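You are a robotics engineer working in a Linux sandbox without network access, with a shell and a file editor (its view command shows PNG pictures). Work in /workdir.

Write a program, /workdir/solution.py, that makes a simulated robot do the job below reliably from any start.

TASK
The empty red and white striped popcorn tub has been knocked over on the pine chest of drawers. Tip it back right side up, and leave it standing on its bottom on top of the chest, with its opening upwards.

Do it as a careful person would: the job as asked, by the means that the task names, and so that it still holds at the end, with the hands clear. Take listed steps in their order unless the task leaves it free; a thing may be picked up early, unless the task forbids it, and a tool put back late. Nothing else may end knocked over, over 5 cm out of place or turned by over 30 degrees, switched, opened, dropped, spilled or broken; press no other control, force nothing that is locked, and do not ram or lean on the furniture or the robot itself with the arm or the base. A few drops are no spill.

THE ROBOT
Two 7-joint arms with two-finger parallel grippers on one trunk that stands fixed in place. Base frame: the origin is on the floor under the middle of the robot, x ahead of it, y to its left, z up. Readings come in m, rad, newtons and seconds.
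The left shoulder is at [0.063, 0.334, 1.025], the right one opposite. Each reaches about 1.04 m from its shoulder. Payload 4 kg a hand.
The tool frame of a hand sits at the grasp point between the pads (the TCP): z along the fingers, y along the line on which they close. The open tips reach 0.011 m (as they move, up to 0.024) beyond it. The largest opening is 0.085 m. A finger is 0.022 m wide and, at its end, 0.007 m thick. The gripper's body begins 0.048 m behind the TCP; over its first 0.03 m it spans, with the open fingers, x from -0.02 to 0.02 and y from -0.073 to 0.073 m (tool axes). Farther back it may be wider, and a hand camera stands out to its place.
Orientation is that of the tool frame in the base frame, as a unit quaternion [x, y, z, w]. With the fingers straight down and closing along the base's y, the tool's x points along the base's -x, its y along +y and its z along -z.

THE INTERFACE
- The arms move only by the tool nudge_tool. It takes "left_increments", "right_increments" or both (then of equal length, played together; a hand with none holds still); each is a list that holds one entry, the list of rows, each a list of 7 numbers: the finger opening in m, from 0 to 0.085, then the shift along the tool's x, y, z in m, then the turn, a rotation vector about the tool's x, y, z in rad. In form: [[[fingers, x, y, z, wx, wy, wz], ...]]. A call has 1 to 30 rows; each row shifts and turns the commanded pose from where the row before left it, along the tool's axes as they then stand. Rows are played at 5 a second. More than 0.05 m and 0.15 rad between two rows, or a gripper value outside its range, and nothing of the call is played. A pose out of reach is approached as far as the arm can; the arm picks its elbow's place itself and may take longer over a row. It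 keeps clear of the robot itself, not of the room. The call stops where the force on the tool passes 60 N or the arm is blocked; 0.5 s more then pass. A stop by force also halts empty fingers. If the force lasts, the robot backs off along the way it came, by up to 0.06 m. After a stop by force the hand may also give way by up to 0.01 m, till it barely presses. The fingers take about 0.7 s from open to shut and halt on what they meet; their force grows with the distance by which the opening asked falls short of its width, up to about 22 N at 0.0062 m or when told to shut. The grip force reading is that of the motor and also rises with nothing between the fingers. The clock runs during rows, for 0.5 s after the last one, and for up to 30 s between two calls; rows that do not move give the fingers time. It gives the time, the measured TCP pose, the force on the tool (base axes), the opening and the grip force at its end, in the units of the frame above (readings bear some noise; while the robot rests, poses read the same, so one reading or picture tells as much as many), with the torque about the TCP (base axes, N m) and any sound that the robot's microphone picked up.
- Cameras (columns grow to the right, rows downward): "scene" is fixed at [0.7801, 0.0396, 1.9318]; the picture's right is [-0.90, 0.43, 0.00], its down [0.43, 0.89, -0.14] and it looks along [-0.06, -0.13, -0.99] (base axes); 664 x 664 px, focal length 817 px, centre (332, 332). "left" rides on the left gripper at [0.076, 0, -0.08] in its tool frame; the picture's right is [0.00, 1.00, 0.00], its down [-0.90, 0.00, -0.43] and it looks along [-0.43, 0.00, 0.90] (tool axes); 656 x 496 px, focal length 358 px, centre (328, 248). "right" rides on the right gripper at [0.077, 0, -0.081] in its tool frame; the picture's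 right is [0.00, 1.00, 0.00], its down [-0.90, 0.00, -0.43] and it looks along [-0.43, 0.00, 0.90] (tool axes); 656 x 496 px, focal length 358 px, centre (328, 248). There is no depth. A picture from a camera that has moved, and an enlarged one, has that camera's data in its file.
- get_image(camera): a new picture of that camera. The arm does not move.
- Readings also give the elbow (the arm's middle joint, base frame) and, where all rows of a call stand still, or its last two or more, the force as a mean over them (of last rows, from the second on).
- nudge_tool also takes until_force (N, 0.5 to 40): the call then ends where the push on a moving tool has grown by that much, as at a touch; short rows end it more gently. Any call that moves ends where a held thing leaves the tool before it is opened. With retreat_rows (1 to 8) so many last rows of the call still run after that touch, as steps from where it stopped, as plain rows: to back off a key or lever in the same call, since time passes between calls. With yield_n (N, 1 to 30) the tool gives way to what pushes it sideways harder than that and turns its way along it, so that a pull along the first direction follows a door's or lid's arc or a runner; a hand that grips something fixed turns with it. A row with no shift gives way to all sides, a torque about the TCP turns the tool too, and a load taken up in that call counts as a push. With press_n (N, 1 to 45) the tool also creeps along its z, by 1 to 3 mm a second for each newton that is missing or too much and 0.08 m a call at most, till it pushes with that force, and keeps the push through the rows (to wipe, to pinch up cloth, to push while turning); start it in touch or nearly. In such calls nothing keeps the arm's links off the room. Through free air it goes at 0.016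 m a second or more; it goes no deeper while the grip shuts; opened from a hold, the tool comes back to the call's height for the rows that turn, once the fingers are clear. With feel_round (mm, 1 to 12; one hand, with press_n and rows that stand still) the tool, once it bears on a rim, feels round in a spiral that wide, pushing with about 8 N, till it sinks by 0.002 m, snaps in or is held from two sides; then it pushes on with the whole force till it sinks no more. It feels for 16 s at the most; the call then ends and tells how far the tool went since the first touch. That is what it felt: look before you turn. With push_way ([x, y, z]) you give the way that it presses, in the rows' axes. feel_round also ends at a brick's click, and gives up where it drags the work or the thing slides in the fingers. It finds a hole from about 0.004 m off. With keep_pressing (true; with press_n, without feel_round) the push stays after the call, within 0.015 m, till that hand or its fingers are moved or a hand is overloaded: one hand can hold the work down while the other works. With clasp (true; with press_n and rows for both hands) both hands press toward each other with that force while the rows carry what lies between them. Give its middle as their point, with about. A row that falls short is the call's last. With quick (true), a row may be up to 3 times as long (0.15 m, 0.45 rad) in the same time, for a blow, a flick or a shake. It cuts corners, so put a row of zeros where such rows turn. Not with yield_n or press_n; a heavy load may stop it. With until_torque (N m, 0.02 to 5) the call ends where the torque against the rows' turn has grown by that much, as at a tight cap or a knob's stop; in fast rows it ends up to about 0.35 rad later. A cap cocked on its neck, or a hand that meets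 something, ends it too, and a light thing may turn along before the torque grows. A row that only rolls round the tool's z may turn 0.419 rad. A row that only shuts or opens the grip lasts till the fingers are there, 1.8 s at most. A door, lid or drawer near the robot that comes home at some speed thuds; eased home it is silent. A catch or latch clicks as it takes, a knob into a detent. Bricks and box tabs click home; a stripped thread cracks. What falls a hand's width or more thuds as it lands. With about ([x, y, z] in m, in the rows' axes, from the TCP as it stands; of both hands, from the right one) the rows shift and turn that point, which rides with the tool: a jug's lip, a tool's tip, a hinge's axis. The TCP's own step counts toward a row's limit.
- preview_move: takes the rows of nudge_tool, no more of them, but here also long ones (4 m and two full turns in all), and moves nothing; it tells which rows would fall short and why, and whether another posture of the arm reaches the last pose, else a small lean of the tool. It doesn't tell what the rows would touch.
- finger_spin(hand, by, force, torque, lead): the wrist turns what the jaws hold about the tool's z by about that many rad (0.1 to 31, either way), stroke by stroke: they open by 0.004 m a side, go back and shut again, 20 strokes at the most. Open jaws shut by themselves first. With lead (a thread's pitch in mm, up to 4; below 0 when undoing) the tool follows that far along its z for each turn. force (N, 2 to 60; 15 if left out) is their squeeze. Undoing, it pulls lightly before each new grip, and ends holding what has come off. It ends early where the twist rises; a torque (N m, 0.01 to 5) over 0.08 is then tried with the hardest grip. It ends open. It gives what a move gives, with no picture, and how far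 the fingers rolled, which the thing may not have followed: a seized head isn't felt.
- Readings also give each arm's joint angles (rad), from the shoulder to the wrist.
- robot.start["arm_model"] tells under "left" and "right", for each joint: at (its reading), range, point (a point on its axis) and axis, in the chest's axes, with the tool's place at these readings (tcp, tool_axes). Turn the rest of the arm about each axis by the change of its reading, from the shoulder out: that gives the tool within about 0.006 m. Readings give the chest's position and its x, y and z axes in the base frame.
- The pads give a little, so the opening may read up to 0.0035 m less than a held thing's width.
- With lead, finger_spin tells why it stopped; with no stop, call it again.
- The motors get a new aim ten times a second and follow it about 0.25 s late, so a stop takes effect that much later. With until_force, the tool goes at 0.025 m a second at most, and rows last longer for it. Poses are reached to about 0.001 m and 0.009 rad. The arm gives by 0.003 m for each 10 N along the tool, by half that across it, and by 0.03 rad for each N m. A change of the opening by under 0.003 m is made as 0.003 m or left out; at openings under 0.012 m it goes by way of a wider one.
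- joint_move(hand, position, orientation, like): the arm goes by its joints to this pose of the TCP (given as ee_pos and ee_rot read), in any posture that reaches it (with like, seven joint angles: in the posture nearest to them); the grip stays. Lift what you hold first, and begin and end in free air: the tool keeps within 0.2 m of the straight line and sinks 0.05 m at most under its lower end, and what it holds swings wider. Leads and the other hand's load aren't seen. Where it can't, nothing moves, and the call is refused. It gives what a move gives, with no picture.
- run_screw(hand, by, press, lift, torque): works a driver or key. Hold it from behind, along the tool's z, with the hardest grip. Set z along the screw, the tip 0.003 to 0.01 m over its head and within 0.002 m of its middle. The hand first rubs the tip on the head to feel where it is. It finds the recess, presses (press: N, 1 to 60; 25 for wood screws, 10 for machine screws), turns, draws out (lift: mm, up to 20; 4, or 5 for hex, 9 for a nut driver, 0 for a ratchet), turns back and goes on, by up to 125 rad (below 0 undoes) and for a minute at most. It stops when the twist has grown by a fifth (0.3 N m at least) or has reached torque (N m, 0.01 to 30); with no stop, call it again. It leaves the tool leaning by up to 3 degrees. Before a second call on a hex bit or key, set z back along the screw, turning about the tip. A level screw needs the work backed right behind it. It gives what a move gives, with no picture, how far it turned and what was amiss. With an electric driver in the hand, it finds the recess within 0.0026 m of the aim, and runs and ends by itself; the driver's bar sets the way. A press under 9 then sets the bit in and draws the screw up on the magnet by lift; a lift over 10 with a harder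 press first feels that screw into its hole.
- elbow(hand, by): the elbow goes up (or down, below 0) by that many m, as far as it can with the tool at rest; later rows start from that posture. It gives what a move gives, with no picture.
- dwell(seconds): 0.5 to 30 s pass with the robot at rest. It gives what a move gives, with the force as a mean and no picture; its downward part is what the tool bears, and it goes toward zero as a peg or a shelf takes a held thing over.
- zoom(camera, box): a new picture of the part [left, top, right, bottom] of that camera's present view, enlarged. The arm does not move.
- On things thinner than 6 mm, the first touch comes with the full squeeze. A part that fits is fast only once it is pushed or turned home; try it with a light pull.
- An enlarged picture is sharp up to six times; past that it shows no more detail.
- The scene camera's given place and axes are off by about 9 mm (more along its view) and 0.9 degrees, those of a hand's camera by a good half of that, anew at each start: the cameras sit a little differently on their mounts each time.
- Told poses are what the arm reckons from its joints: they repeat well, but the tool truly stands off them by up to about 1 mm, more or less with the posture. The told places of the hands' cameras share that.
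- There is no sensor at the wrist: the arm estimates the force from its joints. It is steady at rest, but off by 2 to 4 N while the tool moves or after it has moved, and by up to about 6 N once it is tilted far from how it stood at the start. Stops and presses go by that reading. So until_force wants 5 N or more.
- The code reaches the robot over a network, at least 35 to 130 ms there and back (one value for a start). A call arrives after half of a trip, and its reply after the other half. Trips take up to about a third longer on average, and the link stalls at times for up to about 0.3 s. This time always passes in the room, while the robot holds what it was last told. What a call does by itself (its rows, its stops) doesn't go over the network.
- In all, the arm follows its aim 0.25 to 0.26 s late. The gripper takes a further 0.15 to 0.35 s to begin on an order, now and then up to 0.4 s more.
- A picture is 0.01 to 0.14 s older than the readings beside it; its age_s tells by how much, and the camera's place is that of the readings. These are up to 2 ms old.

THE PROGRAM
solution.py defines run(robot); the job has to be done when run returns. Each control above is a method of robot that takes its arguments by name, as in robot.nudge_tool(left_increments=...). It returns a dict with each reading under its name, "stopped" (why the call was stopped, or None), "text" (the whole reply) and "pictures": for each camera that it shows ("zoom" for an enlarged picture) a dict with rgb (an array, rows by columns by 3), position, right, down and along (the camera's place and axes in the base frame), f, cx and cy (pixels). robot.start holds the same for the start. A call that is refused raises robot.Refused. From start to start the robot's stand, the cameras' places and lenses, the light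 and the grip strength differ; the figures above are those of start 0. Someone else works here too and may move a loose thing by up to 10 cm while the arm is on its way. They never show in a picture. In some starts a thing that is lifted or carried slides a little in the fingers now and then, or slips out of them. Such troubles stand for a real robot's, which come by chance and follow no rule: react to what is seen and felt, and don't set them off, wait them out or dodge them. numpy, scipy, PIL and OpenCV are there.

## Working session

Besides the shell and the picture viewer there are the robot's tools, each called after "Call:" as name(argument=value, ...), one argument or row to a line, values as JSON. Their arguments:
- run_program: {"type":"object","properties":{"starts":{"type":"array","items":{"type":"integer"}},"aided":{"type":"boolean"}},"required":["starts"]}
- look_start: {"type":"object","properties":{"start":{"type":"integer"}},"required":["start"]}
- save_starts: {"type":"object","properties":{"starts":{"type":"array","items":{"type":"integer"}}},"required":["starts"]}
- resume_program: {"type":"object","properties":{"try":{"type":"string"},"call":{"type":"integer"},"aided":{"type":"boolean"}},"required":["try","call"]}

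Start 0 reads:
clock: 0.0
left_ee_pos: [0.3537, 0.1272, 1.2119]
left_ee_rot: [0.0, 1.0, 0.0, 0.0]
left_force: [0.0, 0.0, 0.0]
left_wrist_torque: [0.0, 0.0, 0.0]
left_width: 0.0851
left_grip_force: 0.1
left_joint angles: [0.642, 0.124, 0.052, 1.192, -0.007, 1.826, 2.548]
left_elbow: [0.1051, 0.303, 1.442]
right_ee_pos: [0.4048, -0.218, 1.1361]
right_ee_rot: [0.0, 1.0, 0.0, 0.0]
right_force: [0.0, 0.0, 0.0]
right_wrist_torque: [0.0, 0.0, 0.0]
right_width: 0.0851
right_grip_force: 0.1
right_joint angles: [-0.614, 0.319, -1.288, 1.421, 0.305, 1.625, 2.501]
right_elbow: [0.1572, -0.4109, 1.426]
chest position: [-0.0003, -0.0001, 1.0246]
chest axes: [[1.0, 0.0, 0.0], [0.0, 1.0, 0.0], [0.0, 0.0, 1.0]]
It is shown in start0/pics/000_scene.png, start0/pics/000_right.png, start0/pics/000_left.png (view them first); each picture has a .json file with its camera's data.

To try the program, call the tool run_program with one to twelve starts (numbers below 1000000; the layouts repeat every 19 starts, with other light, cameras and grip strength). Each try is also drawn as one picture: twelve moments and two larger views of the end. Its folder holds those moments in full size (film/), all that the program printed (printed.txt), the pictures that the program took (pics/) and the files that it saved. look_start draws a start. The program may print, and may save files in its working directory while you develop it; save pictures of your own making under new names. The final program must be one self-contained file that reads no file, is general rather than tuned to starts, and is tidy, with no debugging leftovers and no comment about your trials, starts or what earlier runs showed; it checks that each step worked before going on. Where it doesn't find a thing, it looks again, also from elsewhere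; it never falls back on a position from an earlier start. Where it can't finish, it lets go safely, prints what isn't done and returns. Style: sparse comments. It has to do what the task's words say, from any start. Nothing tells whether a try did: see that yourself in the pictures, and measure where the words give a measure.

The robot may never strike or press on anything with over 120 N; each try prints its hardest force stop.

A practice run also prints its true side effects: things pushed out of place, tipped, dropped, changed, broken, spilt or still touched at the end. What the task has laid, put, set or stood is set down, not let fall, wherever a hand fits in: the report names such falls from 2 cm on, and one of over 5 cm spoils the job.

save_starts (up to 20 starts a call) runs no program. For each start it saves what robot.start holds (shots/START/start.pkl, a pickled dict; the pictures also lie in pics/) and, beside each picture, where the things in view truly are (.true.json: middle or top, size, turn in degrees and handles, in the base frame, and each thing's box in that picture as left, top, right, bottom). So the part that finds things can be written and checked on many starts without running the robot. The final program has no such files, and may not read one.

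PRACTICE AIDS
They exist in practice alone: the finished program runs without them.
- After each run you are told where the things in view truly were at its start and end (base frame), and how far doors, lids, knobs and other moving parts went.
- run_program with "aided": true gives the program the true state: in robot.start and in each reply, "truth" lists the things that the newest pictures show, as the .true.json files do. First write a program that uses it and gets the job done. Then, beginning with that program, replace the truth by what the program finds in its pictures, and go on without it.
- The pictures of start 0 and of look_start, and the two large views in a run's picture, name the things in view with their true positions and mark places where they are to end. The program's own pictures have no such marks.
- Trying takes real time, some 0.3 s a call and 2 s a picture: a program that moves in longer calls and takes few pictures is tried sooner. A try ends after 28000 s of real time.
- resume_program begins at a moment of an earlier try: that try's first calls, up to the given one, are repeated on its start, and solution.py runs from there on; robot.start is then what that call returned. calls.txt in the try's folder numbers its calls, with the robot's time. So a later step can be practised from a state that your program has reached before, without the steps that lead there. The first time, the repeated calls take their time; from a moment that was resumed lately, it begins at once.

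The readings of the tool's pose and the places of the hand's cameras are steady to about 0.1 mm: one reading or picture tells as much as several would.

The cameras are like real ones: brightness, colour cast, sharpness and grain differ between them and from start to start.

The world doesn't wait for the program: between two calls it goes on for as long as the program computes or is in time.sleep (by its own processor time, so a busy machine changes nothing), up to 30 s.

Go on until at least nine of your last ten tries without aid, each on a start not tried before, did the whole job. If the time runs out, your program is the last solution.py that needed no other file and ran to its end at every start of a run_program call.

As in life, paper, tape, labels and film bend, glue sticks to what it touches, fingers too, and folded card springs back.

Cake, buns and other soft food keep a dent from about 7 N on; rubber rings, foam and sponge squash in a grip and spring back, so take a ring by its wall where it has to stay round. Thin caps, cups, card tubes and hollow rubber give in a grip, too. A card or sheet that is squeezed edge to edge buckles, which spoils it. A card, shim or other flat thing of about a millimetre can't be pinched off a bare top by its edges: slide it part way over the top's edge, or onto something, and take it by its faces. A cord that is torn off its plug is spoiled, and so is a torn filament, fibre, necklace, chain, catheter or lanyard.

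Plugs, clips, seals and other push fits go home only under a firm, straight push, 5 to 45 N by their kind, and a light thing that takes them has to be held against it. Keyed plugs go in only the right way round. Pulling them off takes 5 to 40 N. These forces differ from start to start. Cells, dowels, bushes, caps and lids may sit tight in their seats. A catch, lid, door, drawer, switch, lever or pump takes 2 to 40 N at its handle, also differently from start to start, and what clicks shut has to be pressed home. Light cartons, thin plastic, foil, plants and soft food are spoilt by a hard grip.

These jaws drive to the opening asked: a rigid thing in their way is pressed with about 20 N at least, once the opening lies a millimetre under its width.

```bash
cd /workdir; ls -laR . | head -50; cat start0/pics/*.json; nproc; python3 -V
```

```text
.:
total 16
drwxr-xr-x  4 agent agent 4096 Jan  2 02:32 .
drwxr-xr-x 22 root  root  4096 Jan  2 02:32 ..
drwxr-xr-x  2 agent agent 4096 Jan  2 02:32 pics
drwxr-xr-x  3 agent agent 4096 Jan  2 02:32 start0

./pics:
total 8
drwxr-xr-x 2 agent agent 4096 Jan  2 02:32 .
drwxr-xr-x 4 agent agent 4096 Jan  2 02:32 ..

./start0:
total 12
drwxr-xr-x 3 agent agent 4096 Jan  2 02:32 .
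drwxr-xr-x 4 agent agent 4096 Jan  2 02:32 ..
drwxr-xr-x 2 agent agent 4096 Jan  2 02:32 pics

./start0/pics:
total 1552
drwxr-xr-x 2 agent agent   4096 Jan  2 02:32 .
drwxr-xr-x 3 agent agent   4096 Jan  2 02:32 ..
-rw-r--r-- 1 agent agent    197 Jan  1  1970 000_left.json
-rw-r--r-- 1 agent agent 457247 Jan  1  1970 000_left.png
-rw-r--r-- 1 agent agent    195 Jan  1  1970 000_right.json
-rw-r--r-- 1 agent agent 492691 Jan  1  1970 000_right.png
-rw-r--r-- 1 agent agent    198 Jan  1  1970 000_scene.json
-rw-r--r-- 1 agent agent 613490 Jan  1  1970 000_scene.png
{"position": [0.2778, 0.1267, 1.2917], "right": [-0.0001, 1.0, -0.0005], "down": [0.9028, 0.0003, 0.4302], "along": [0.4302, -0.0004, -0.9028], "f": 358.5, "cx": 328.0, "cy": 248.0, "age_s": 0.042}{"position": [0.3274, -0.216, 1.2172], "right": [-0.0006, 1.0, 0.0004], "down": [0.9024, 0.0004, 0.4309], "along": [0.4309, 0.0006, -0.9024], "f": 358.5, "cx": 328.0, "cy": 248.0, "age_s": 0.053}{"position": [0.7801, 0.0396, 1.9318], "right": [-0.9006, 0.4347, 0.0], "down": [0.4303, 0.8915, -0.1419], "along": [-0.0617, -0.1278, -0.9899], "f": 817.4, "cx": 332.0, "cy": 332.0, "age_s": 0.102}2
Python 3.13.15
```

View /workdir/start0/pics/000_scene.png

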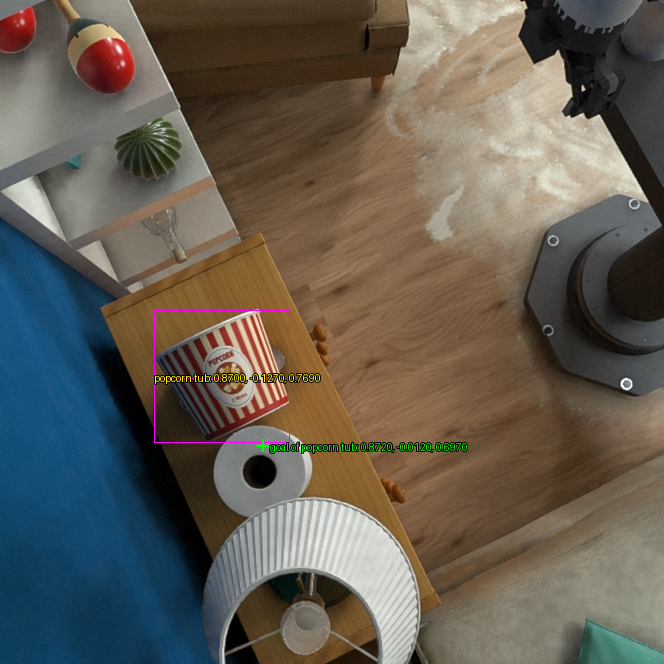

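View /workdir/start0/pics/000_right.png

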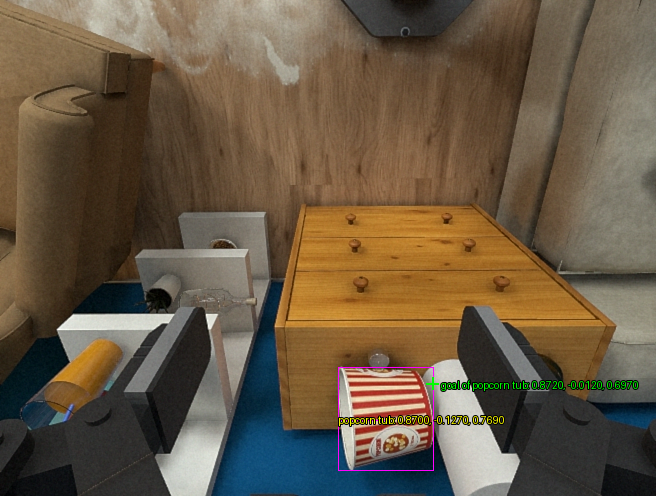

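View /workdir/start0/pics/000_left.png

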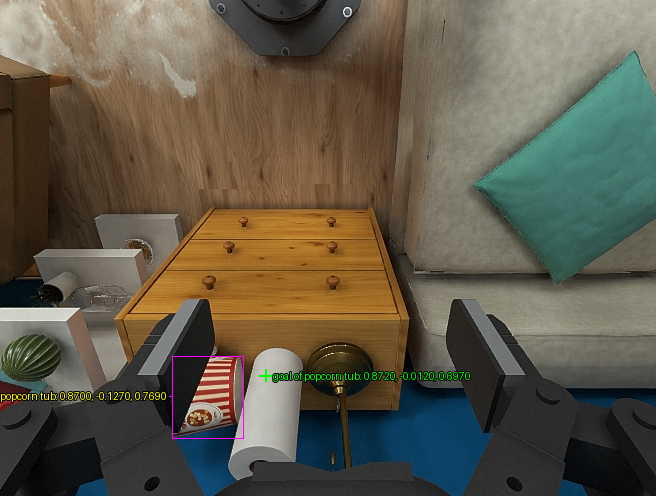

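Call:
save_starts(
  starts=[0,1,2,3,4,5,6,7,8,9,10,11,12,13,14,15,16,17,18],
)

```text
shots/0: start.pkl, pics/000_scene.true.json, pics/000_right.true.json, pics/000_left.true.json
shots/1: start.pkl, pics/000_scene.true.json, pics/000_right.true.json, pics/000_left.true.json
shots/2: start.pkl, pics/000_scene.true.json, pics/000_right.true.json, pics/000_left.true.json
shots/3: start.pkl, pics/000_scene.true.json, pics/000_right.true.json, pics/000_left.true.json
shots/4: start.pkl, pics/000_scene.true.json, pics/000_right.true.json, pics/000_left.true.json
shots/5: start.pkl, pics/000_scene.true.json, pics/000_right.true.json, pics/000_left.true.json
shots/6: start.pkl, pics/000_scene.true.json, pics/000_right.true.json, pics/000_left.true.json
shots/7: start.pkl, pics/000_scene.true.json, pics/000_right.true.json, pics/000_left.true.json
shots/8: start.pkl, pics/000_scene.true.json, pics/000_right.true.json, pics/000_left.true.json
shots/9: start.pkl, pics/000_scene.true.json, pics/000_right.true.json, pics/000_left.true.json
shots/10: start.pkl, pics/000_scene.true.json, pics/000_right.true.json, pics/000_left.true.json
shots/11: start.pkl, pics/000_scene.true.json, pics/000_right.true.json, pics/000_left.true.json
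shots/12: start.pkl, pics/000_scene.true.json, pics/000_right.true.json, pics/000_left.true.json
shots/13: start.pkl, pics/000_scene.true.json, pics/000_right.true.json, pics/000_left.true.json
shots/14: start.pkl, pics/000_scene.true.json, pics/000_right.true.json, pics/000_left.true.json
shots/15: start.pkl, pics/000_scene.true.json, pics/000_right.true.json, pics/000_left.true.json
shots/16: start.pkl, pics/000_scene.true.json, pics/000_right.true.json, pics/000_left.true.json
shots/17: start.pkl, pics/000_scene.true.json, pics/000_right.true.json, pics/000_left.true.json
shots/18: start.pkl, pics/000_scene.true.json, pics/000_right.true.json, pics/000_left.true.json
```

```bash
cd /workdir; ls shots/0 shots/0/pics; cat shots/0/pics/*.true.json; python3 -c "
import pickle
d=pickle.load(open('shots/0/start.pkl','rb'))
for k,v in d.items():
    if k!='pictures': print(k,':',v)
for k,v in d['pictures'].items(): print(k,{a:(b if a!='rgb' else b.shape) for a,b in v.items()})
"; pip list 2>/dev/null
```

```text
shots/0:
pics
start.pkl

shots/0/pics:
000_left.json
000_left.png
000_left.true.json
000_right.json
000_right.png
000_right.true.json
000_scene.json
000_scene.png
000_scene.true.json
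{"time_s": 0.0, "things": [{"name": "popcorn tub", "centre": [0.87, -0.127, 0.769], "size": [0.16, 0.156, 0.135], "yaw": -90.0, "tilt": 83, "foot_top_z": [0.681, 0.856], "box": [172, 356, 243, 438]}, {"name": "pine chest top", "top": [0.872, -0.012, 0.697], "size": [0.56, 0.25], "yaw": -90.0}]}{"time_s": 0.0, "things": [{"name": "popcorn tub", "centre": [0.87, -0.127, 0.769], "size": [0.16, 0.156, 0.135], "yaw": -90.0, "tilt": 83, "foot_top_z": [0.681, 0.856], "box": [338, 367, 433, 470]}, {"name": "pine chest top", "top": [0.872, -0.012, 0.697], "size": [0.56, 0.25], "yaw": -90.0}]}{"time_s": 0.0, "things": [{"name": "popcorn tub", "centre": [0.87, -0.127, 0.769], "size": [0.16, 0.156, 0.135], "yaw": -90.0, "tilt": 83, "foot_top_z": [0.681, 0.856], "box": [154, 310, 289, 442]}, {"name": "pine chest top", "top": [0.872, -0.012, 0.697], "size": [0.56, 0.25], "yaw": -90.0}]}stopped : None
text : clock: 0.0
left_ee_pos: [0.3537, 0.1272, 1.2119]
left_ee_rot: [0.0, 1.0, 0.0, 0.0]
left_force: [0.0, 0.0, 0.0]
left_wrist_torque: [0.0, 0.0, 0.0]
left_width: 0.0851
left_grip_force: 0.1
left_joint angles: [0.642, 0.124, 0.052, 1.192, -0.007, 1.826, 2.548]
left_elbow: [0.1051, 0.303, 1.442]
right_ee_pos: [0.4048, -0.218, 1.1361]
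right_ee_rot: [0.0, 1.0, 0.0, 0.0]
right_force: [0.0, 0.0, 0.0]
right_wrist_torque: [0.0, 0.0, 0.0]
right_width: 0.0851
right_grip_force: 0.1
right_joint angles: [-0.614, 0.319, -1.288, 1.421, 0.305, 1.625, 2.501]
right_elbow: [0.1572, -0.4109, 1.426]
chest position: [-0.0003, -0.0001, 1.0246]
chest axes: [[1.0, 0.0, 0.0], [0.0, 1.0, 0.0], [0.0, 0.0, 1.0]]
clock : 0.0
left_ee_pos : [0.3537, 0.1272, 1.2119]
left_ee_rot : [0.0, 1.0, 0.0, 0.0]
left_force : [0.0, 0.0, 0.0]
left_wrist_torque : [0.0, 0.0, 0.0]
left_width : 0.0851
left_grip_force : 0.1
left_joint angles : [0.642, 0.124, 0.052, 1.192, -0.007, 1.826, 2.548]
left_elbow : [0.1051, 0.303, 1.442]
right_ee_pos : [0.4048, -0.218, 1.1361]
right_ee_rot : [0.0, 1.0, 0.0, 0.0]
right_force : [0.0, 0.0, 0.0]
right_wrist_torque : [0.0, 0.0, 0.0]
right_width : 0.0851
right_grip_force : 0.1
right_joint angles : [-0.614, 0.319, -1.288, 1.421, 0.305, 1.625, 2.501]
right_elbow : [0.1572, -0.4109, 1.426]
chest position : [-0.0003, -0.0001, 1.0246]
chest axes : [[1.0, 0.0, 0.0], [0.0, 1.0, 0.0], [0.0, 0.0, 1.0]]
arm_model : {'left': {'at': [0.64298, 0.12462, 0.05236, 1.19171, -0.00733, 1.82579, 2.5487], 'range': [[-3.05433, 3.05433], [-2.19911, 2.19911], [-3.05433, 3.05433], [0.03491, 2.53073], [-3.05433, 3.05433], [-2.04204, 2.04204], [-3.05433, 3.05433]], 'point': [[0.06, 0.33, -0.1284], [0.0632, 0.3343, 0.0], [0.088, 0.3237, 0.2087], [0.1054, 0.3027, 0.4175], [0.2691, 0.1847, 0.4699], [0.354, 0.1273, 0.4966], [0.3538, 0.1271, 0.3291]], 'axis': [[0.0, 0.0, -1.0], [0.5996, 0.8003, 0.0], [0.0995, -0.0746, 0.9922], [0.5573, 0.8303, 0.0065], [0.8027, -0.5407, 0.2519], [0.5588, 0.8293, -0.0006], [-0.0007, -0.0003, -1.0]], 'slides': [False, False, False, False, False, False, False], 'tcp': [0.3537, 0.1271, 0.1871], 'tool_axes': [[-1.0,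 0.0001, 0.0007], [0.0001, 1.0, -0.0003], [-0.0007, -0.0003, -1.0]]}, 'right': {'at': [-0.61488, 0.31852, -1.2877, 1.42105, 0.30578, 1.6256, 2.50071], 'range': [[-3.05433, 3.05433], [-2.19911, 2.19911], [-3.05433, 3.05433], [0.03491, 2.53073], [-3.05433, 3.05433], [-2.04204, 2.04204], [-3.05433, 3.05433]], 'point': [[0.06, -0.33, -0.1284], [0.0569, -0.3344, 0.0], [0.107, -0.3776, 0.1998], [0.1571, -0.4108, 0.4015], [0.3202, -0.2815, 0.4149], [0.4048, -0.2181, 0.4208], [0.4048, -0.2179, 0.2533]], 'axis': [[0.0, 0.0, 1.0], [0.5769, 0.8168, 0.0], [-0.2558, 0.1807, -0.9497], [-0.5837, 0.7542, 0.3007], [-0.8001, -0.5973, -0.0552], [-0.5982, 0.8014, 0.0002], [-0.0002, -0.0003, 1.0]], 'slides': [False, False, False, False, False, False, False], 'tcp': [0.4048, -0.2179, 0.1113], 'tool_axes': [[-1.0, -0.0003, -0.0002], [-0.0003, 1.0, 0.0003], [0.0002, 0.0003, -1.0]]}}
scene {'position': array([0.7801, 0.0396, 1.9318]), 'right': array([-0.9006,  0.4347,  0.    ]), 'down': array([ 0.4303,  0.8915, -0.1419]), 'along': array([-0.0617, -0.1278, -0.9899]), 'f': 817.4, 'cx': 332.0, 'cy': 332.0, 'age_s': 0.102, 'rgb': (664, 664, 3)}
right {'position': array([ 0.3274, -0.216 ,  1.2172]), 'right': array([-6.e-04,  1.e+00,  4.e-04]), 'down': array([9.024e-01, 4.000e-04, 4.309e-01]), 'along': array([ 4.309e-01,  6.000e-04, -9.024e-01]), 'f': 358.5, 'cx': 328.0, 'cy': 248.0, 'age_s': 0.053, 'rgb': (496, 656, 3)}
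left {'position': array([0.2778, 0.1267, 1.2917]), 'right': array([-1.e-04,  1.e+00, -5.e-04]), 'down': array([9.028e-01, 3.000e-04, 4.302e-01]), 'along': array([ 4.302e-01, -4.000e-04, -9.028e-01]), 'f': 358.5, 'cx': 328.0, 'cy': 248.0, 'age_s': 0.042, 'rgb': (496, 656, 3)}
```

```bash
cd /workdir; mkdir -p v; python3 -c "
import pickle,numpy as np
from PIL import Image,ImageDraw
for g in range(4):
    im=Image.new('RGB',(664*3,664*2))
    for j in range(6):
        s=g*6+j
        if s>18: break
        d=pickle.load(open(f'shots/{s}/start.pkl','rb'))
        p=Image.fromarray(d['pictures']['scene']['rgb']);print(s,p.size)
        ImageDraw.Draw(p).text((5,5),str(s),fill=(255,255,0),font_size=30)
        im.paste(p.resize((664,664)),(664*(j%3),664*(j//3)))
    im.save(f'v/m{g}.png')
"
```

```text
0 (664, 664)
1 (664, 664)
2 (664, 664)
3 (664, 664)
4 (664, 664)
5 (664, 664)
6 (664, 664)
7 (664, 664)
8 (664, 664)
9 (664, 664)
10 (664, 664)
11 (664, 664)
12 (664, 664)
13 (664, 664)
14 (664, 664)
15 (664, 664)
16 (664, 664)
17 (664, 664)
18 (664, 664)
```

View /workdir/v/m0.png

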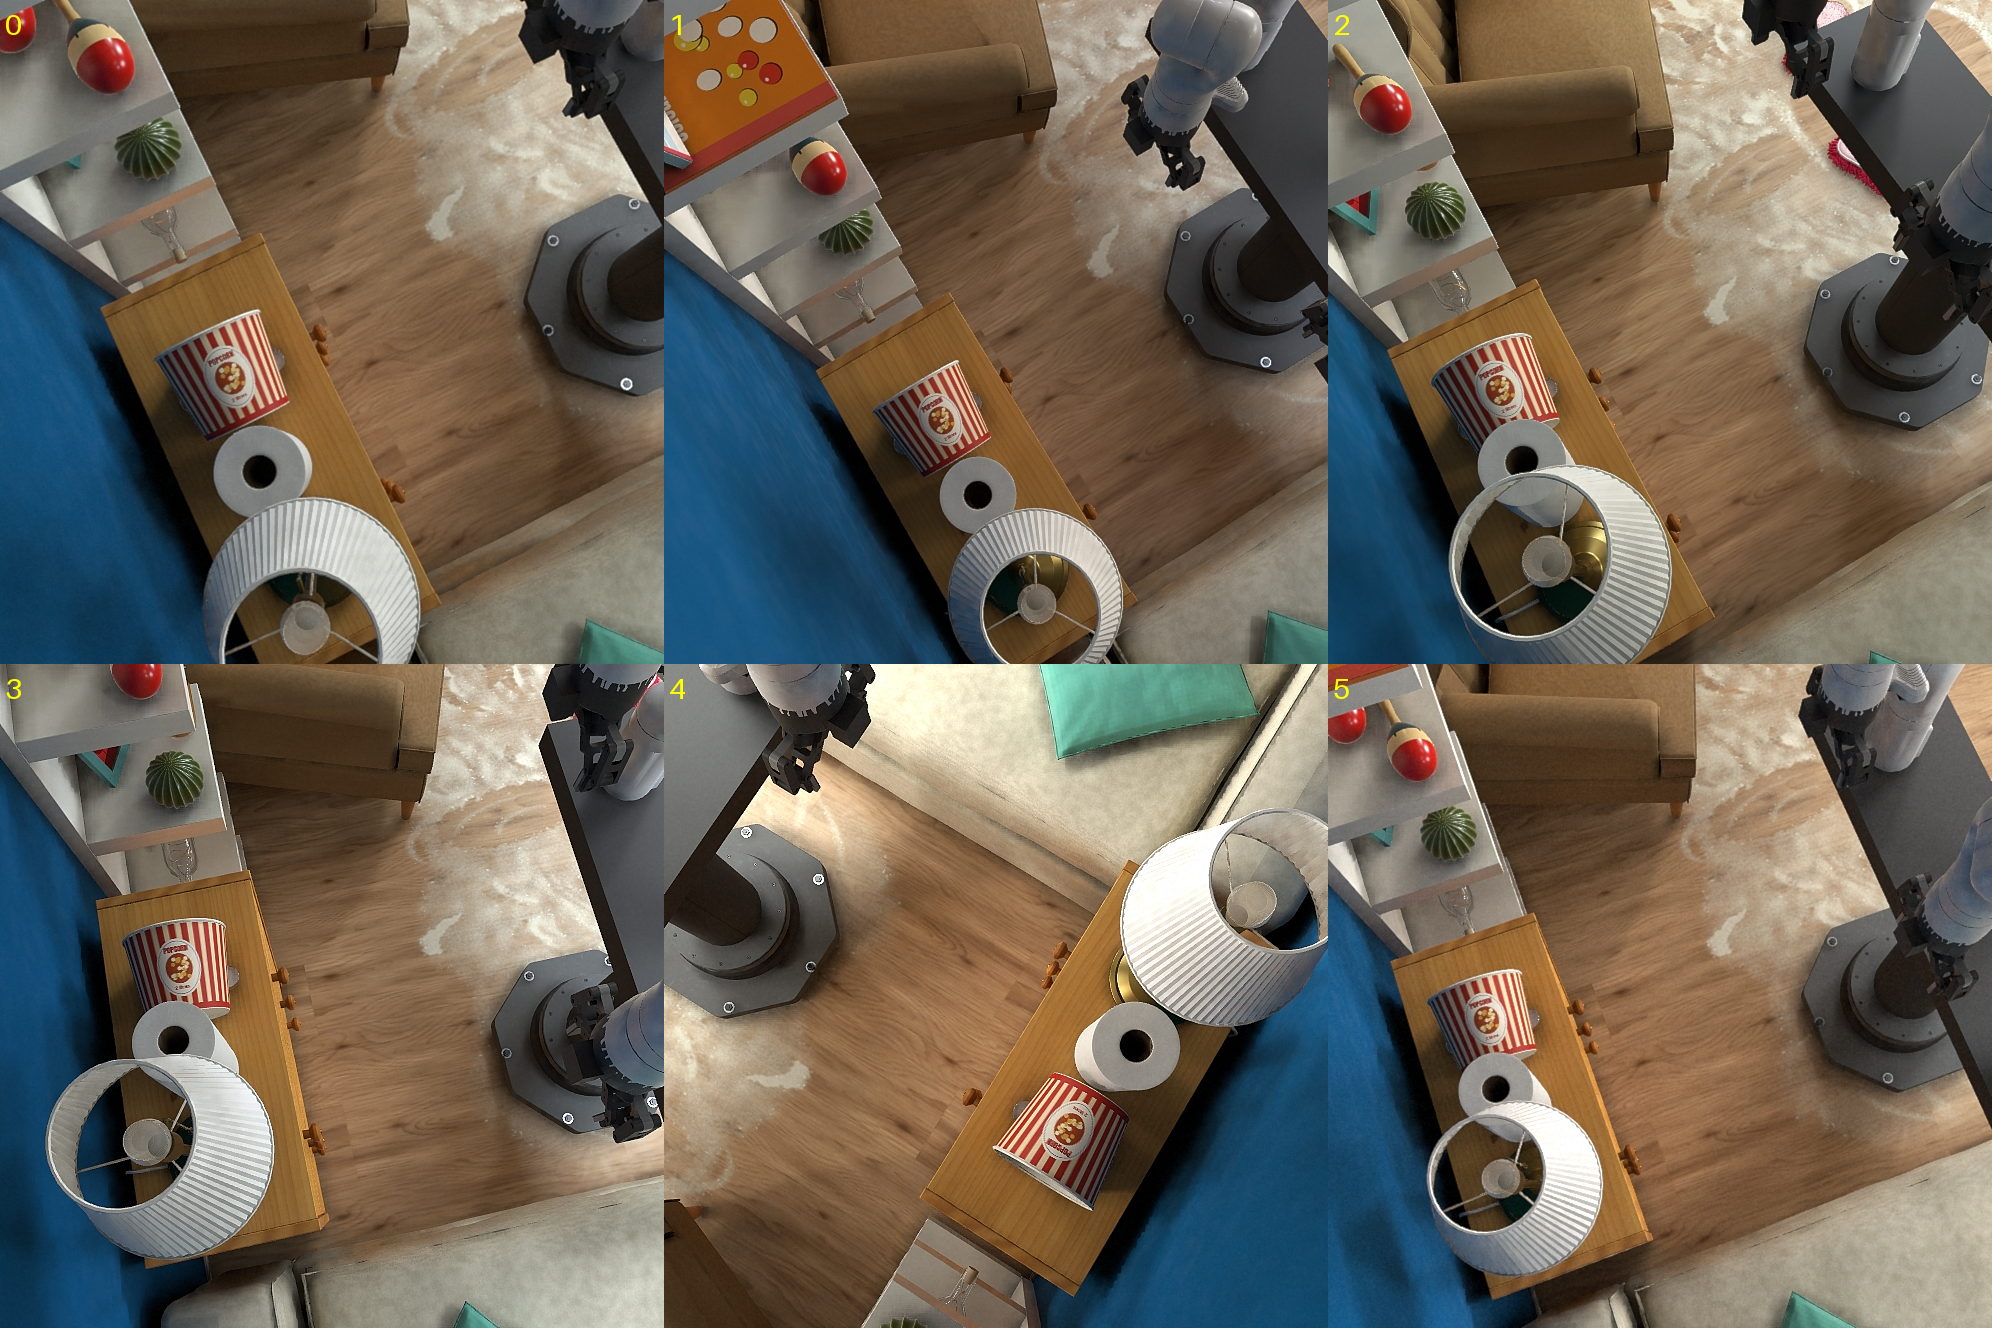

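View /workdir/v/m1.png

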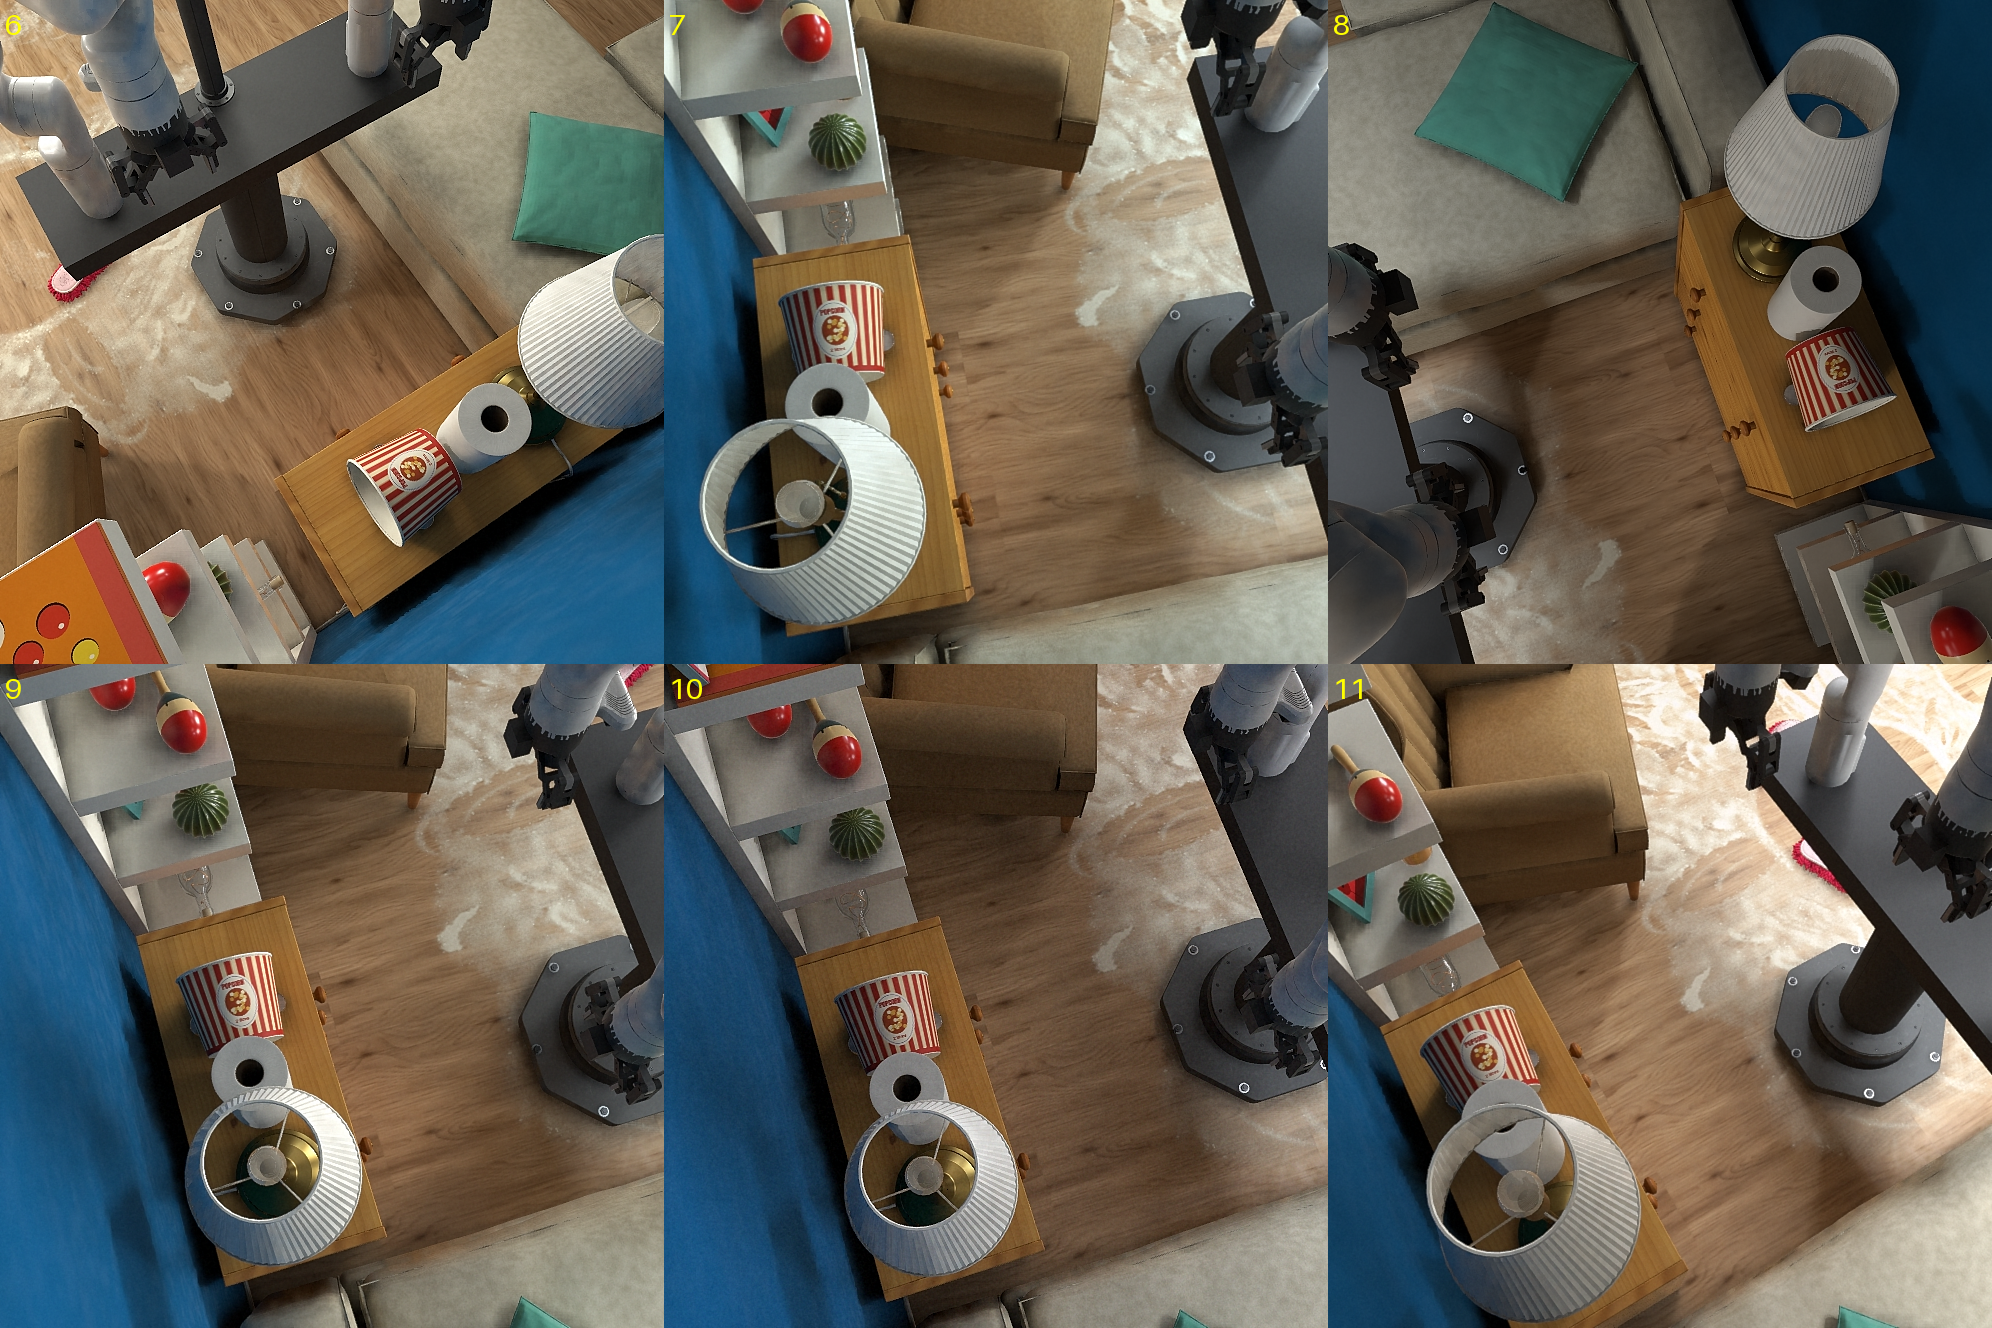

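View /workdir/v/m2.png

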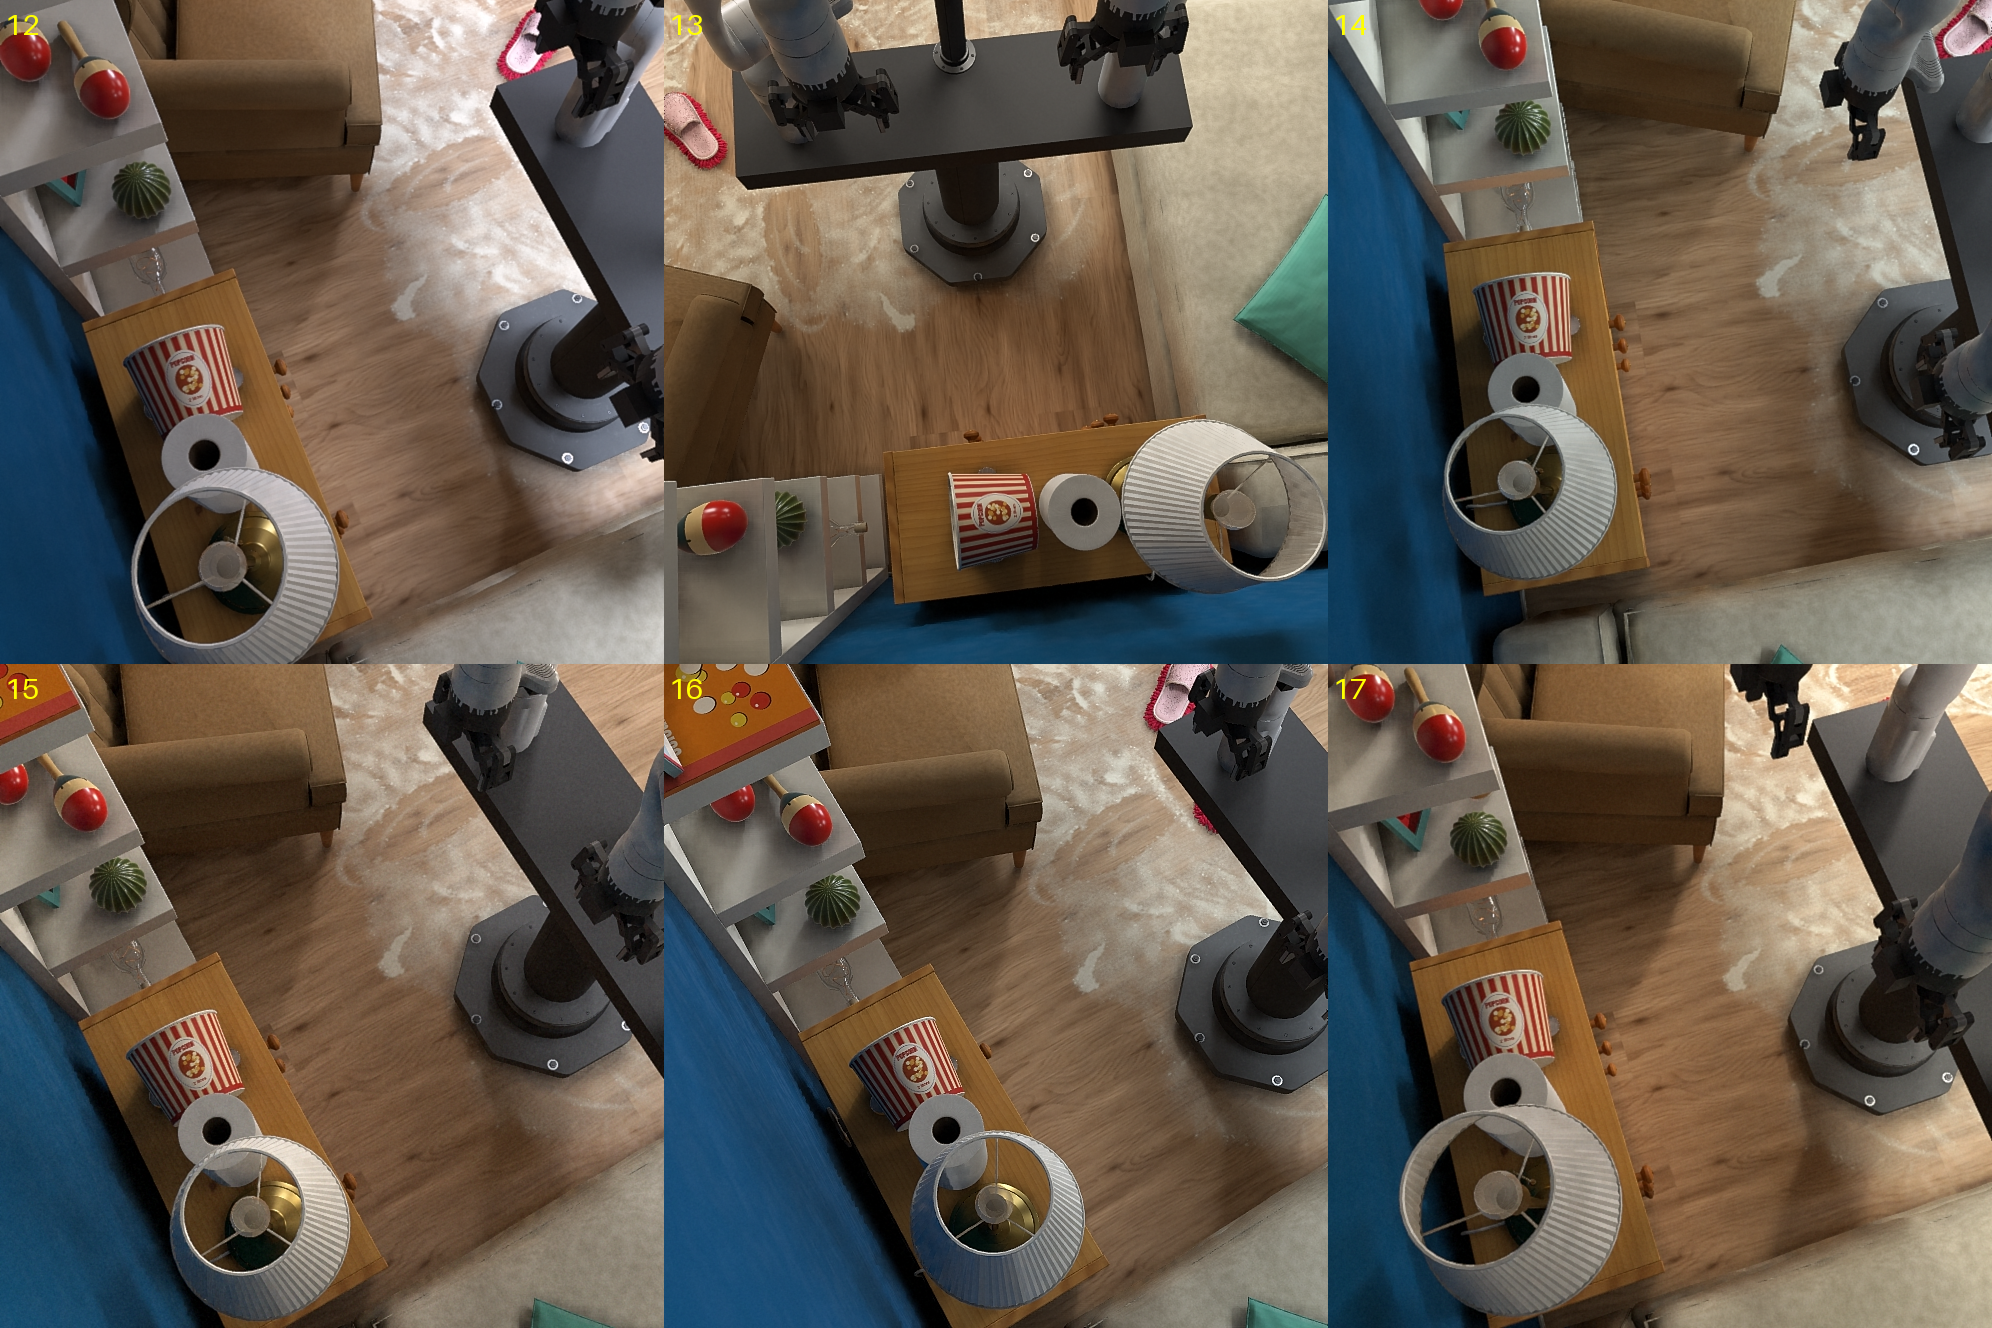

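```bash
cd /workdir; python3 -c "
import json,pickle
for s in range(19):
    d=pickle.load(open(f'shots/{s}/start.pkl','rb'))
    t=json.load(open(f'shots/{s}/pics/000_scene.true.json'))
    print(s,[{k:v for k,v in x.items() if k not in('name','box')} for x in t['things']])
    print('   ',d['left_ee_pos'],d['right_ee_pos'],d['chest position'],d['pictures']['scene']['position'],d['pictures']['scene']['f'],d['pictures']['left']['f'],d['pictures']['left']['rgb'].shape)
"
```

```text
0 [{'centre': [0.87, -0.127, 0.769], 'size': [0.16, 0.156, 0.135], 'yaw': -90.0, 'tilt': 83, 'foot_top_z': [0.681, 0.856]}, {'top': [0.872, -0.012, 0.697], 'size': [0.56, 0.25], 'yaw': -90.0}]
    [0.3537, 0.1272, 1.2119] [0.4048, -0.218, 1.1361] [-0.0003, -0.0001, 1.0246] [0.7801 0.0396 1.9318] 817.4 358.5 (496, 656, 3)
1 [{'centre': [0.87, -0.027, 0.769], 'size': [0.16, 0.156, 0.135], 'yaw': -90.0, 'tilt': 83, 'foot_top_z': [0.681, 0.856]}, {'top': [0.872, 0.088, 0.697], 'size': [0.56, 0.25], 'yaw': -90.0}]
    [0.4095, 0.2097, 1.1636] [0.4371, -0.1424, 1.1361] [0.0001, -0.0001, 1.0248] [0.8509 0.1547 2.2619] 912.2 358.5 (496, 656, 3)
2 [{'centre': [0.92, -0.077, 0.769], 'size': [0.16, 0.156, 0.135], 'yaw': -90.0, 'tilt': 83, 'foot_top_z': [0.681, 0.856]}, {'top': [0.922, 0.038, 0.697], 'size': [0.56, 0.25], 'yaw': -90.0}]
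    [0.4353, 0.1464, 1.136] [0.4263, -0.1723, 1.1365] [-0.0001, 0.0001, 1.0248] [0.8481 0.3131 1.8842] 758.6 358.5 (496, 656, 3)
3 [{'centre': [0.87, -0.127, 0.769], 'size': [0.16, 0.156, 0.135], 'yaw': -90.0, 'tilt': 83, 'foot_top_z': [0.681, 0.856]}]
    [0.4178, 0.1923, 1.1364] [0.3427, -0.155, 1.1734] [0.0, -0.0, 1.0248] [0.6887 0.2681 1.9002] 741.4 358.5 (496, 656, 3)
4 [{'centre': [0.87, -0.027, 0.769], 'size': [0.16, 0.156, 0.135], 'yaw': -90.0, 'tilt': 83, 'foot_top_z': [0.681, 0.856]}, {'top': [0.872, 0.088, 0.697], 'size': [0.56, 0.25], 'yaw': -90.0}]
    [0.4203, 0.1878, 1.1359] [0.353, -0.1297, 1.1611] [-0.0001, -0.0002, 1.0249] [ 0.7639 -0.0348  1.927 ] 797.9 358.5 (496, 656, 3)
5 [{'centre': [0.92, -0.077, 0.769], 'size': [0.16, 0.156, 0.135], 'yaw': -90.0, 'tilt': 83, 'foot_top_z': [0.681, 0.856]}]
    [0.3486, 0.1431, 1.2062] [0.347, -0.1452, 1.2153] [0.0002, -0.0001, 1.0247] [0.7566 0.3457 2.2694] 912.2 358.5 (496, 656, 3)
6 [{'centre': [0.87, -0.127, 0.769], 'size': [0.16, 0.156, 0.135], 'yaw': -90.0, 'tilt': 83, 'foot_top_z': [0.681, 0.856]}]
    [0.4171, 0.1915, 1.136] [0.4067, -0.2151, 1.1619] [0.0002, 0.0, 1.0247] [ 0.9074 -0.2783  1.8605] 616.8 358.5 (496, 656, 3)
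7 [{'centre': [0.87, -0.027, 0.769], 'size': [0.16, 0.156, 0.135], 'yaw': -90.0, 'tilt': 83, 'foot_top_z': [0.681, 0.856]}, {'top': [0.872, 0.088, 0.697], 'size': [0.56, 0.25], 'yaw': -90.0}]
    [0.3877, 0.2475, 1.1362] [0.3567, -0.12, 1.1895] [0.0, -0.0002, 1.0248] [0.6952 0.3625 1.8963] 762.0 358.5 (496, 656, 3)
8 [{'centre': [0.92, -0.077, 0.769], 'size': [0.16, 0.156, 0.135], 'yaw': -90.0, 'tilt': 83, 'foot_top_z': [0.681, 0.856]}]
    [0.357, 0.1184, 1.2141] [0.3588, -0.1135, 1.1826] [0.0, -0.0, 1.0247] [ 0.5909 -0.1235  1.9339] 665.4 358.5 (496, 656, 3)
9 [{'centre': [0.87, -0.127, 0.769], 'size': [0.16, 0.156, 0.135], 'yaw': -90.0, 'tilt': 83, 'foot_top_z': [0.681, 0.856]}, {'top': [0.871, -0.012, 0.697], 'size': [0.56, 0.25], 'yaw': -90.0}, {'centre': [0.872, 0.169, 1.117], 'moves': 'turns', 'axis': [0.0, -0.01, 1.0], 'pivot': [0.872, 0.171, 1.024], 'now': -0.0, 'shut_open': [0.0, 360.0]}]
    [0.4344, 0.1504, 1.1363] [0.4067, -0.2146, 1.1742] [-0.0001, 0.0001, 1.0249] [0.8212 0.264  2.2372] 912.2 358.5 (496, 656, 3)
10 [{'centre': [0.87, -0.027, 0.769], 'size': [0.16, 0.156, 0.135], 'yaw': -90.0, 'tilt': 83, 'foot_top_z': [0.681, 0.856]}, {'top': [0.872, 0.088, 0.697], 'size': [0.56, 0.25], 'yaw': -90.0}]
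    [0.4052, 0.218, 1.137] [0.3536, -0.1286, 1.1783] [-0.0, 0.0, 1.0248] [0.8067 0.3828 2.2483] 912.2 358.5 (496, 656, 3)
11 [{'centre': [0.92, -0.077, 0.769], 'size': [0.16, 0.156, 0.135], 'yaw': -90.0, 'tilt': 83, 'foot_top_z': [0.681, 0.856]}, {'top': [0.922, 0.038, 0.697], 'size': [0.56, 0.25], 'yaw': -90.0}]
    [0.3514, 0.1343, 1.1575] [0.4322, -0.1577, 1.1361] [0.0001, -0.0, 1.0247] [0.865  0.3928 1.873 ] 716.5 358.5 (496, 656, 3)
12 [{'centre': [0.87, -0.127, 0.769], 'size': [0.16, 0.156, 0.135], 'yaw': -90.0, 'tilt': 83, 'foot_top_z': [0.681, 0.856]}]
    [0.4219, 0.1832, 1.1357] [0.3292, -0.1818, 1.1963] [-0.0001, 0.0001, 1.0247] [0.7861 0.2278 1.908 ] 750.6 358.5 (496, 656, 3)
13 [{'centre': [0.87, -0.027, 0.769], 'size': [0.16, 0.156, 0.135], 'yaw': -90.0, 'tilt': 83, 'foot_top_z': [0.681, 0.856]}, {'top': [0.872, 0.088, 0.697], 'size': [0.56, 0.25], 'yaw': -90.0}]
    [0.3215, 0.1952, 1.2163] [0.3449, -0.1498, 1.1918] [0.0001, 0.0, 1.0248] [0.7918 0.0036 1.9363] 651.2 358.5 (496, 656, 3)
14 [{'centre': [0.92, -0.077, 0.769], 'size': [0.16, 0.156, 0.135], 'yaw': -90.0, 'tilt': 83, 'foot_top_z': [0.681, 0.856]}, {'top': [0.922, 0.038, 0.697], 'size': [0.56, 0.25], 'yaw': -90.0}]
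    [0.4086, 0.2106, 1.1652] [0.4223, -0.1813, 1.1358] [0.0001, 0.0001, 1.0248] [0.7802 0.3349 2.2521] 912.2 358.5 (496, 656, 3)
15 [{'centre': [0.87, -0.027, 0.769], 'size': [0.16, 0.156, 0.135], 'yaw': -90.0, 'tilt': 83, 'foot_top_z': [0.681, 0.856]}, {'top': [0.872, 0.088, 0.697], 'size': [0.56, 0.25], 'yaw': -90.0}]
    [0.3345, 0.1721, 1.2059] [0.3618, -0.1026, 1.21] [-0.0, -0.0001, 1.0249] [0.8194 0.3923 2.2498] 912.2 358.5 (496, 656, 3)
16 [{'centre': [0.92, -0.077, 0.769], 'size': [0.16, 0.156, 0.135], 'yaw': -90.0, 'tilt': 83, 'foot_top_z': [0.681, 0.856]}, {'top': [0.922, 0.038, 0.697], 'size': [0.56, 0.25], 'yaw': -90.0}]
    [0.4234, 0.1796, 1.1364] [0.3397, -0.1622, 1.1733] [-0.0, 0.0, 1.0248] [0.9734 0.3481 2.2419] 912.2 358.5 (496, 656, 3)
17 [{'centre': [0.87, -0.027, 0.769], 'size': [0.16, 0.156, 0.135], 'yaw': -90.0, 'tilt': 83, 'foot_top_z': [0.681, 0.856]}]
    [0.4156, 0.1965, 1.1587] [0.4183, -0.1914, 1.1356] [-0.0, -0.0, 1.025] [0.7382 0.3649 1.8777] 728.3 358.5 (496, 656, 3)
18 [{'centre': [0.92, -0.077, 0.769], 'size': [0.16, 0.156, 0.135], 'yaw': -90.0, 'tilt': 83, 'foot_top_z': [0.681, 0.856]}, {'top': [0.922, 0.038, 0.697], 'size': [0.56, 0.25], 'yaw': -90.0}]
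    [0.3445, 0.1514, 1.166] [0.4181, -0.1918, 1.136] [0.0, 0.0002, 1.0247] [0.8523 0.2538 1.9206] 709.4 358.5 (496, 656, 3)
```

```bash
cd /workdir; python3 -c "
import pickle,json,numpy as np
from PIL import Image,ImageDraw
im=Image.new('RGB',(1980,1320))
for j,(s,c) in enumerate([(0,'scene'),(6,'scene'),(8,'scene'),(0,'right'),(7,'right'),(13,'scene')]):
    d=pickle.load(open(f'shots/{s}/start.pkl','rb'))
    t=json.load(open(f'shots/{s}/pics/000_{c}.true.json'))['things'][0]['box']
    cx,cy=(t[0]+t[2])/2,(t[1]+t[3])/2
    p=Image.fromarray(d['pictures'][c]['rgb']).crop((int(cx-100),int(cy-100),int(cx+100),int(cy+100))).resize((660,660),Image.LANCZOS)
    im.paste(p,(660*(j%3),660*(j//3)))
im.save('v/z.png')
"; cat shots/9/pics/000_scene.true.json
```

```text
{"time_s": 0.0, "things": [{"name": "popcorn tub", "centre": [0.87, -0.127, 0.769], "size": [0.16, 0.156, 0.135], "yaw": -90.0, "tilt": 83, "foot_top_z": [0.681, 0.856], "box": [175, 288, 284, 394]}, {"name": "pine chest top", "top": [0.871, -0.012, 0.697], "size": [0.56, 0.25], "yaw": -90.0}, {"name": "table lamp shade", "centre": [0.872, 0.169, 1.117], "moves": "turns", "axis": [0.0, -0.01, 1.0], "pivot": [0.872, 0.171, 1.024], "now": -0.0, "shut_open": [0.0, 360.0], "box": [185, 422, 362, 603]}]}
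```

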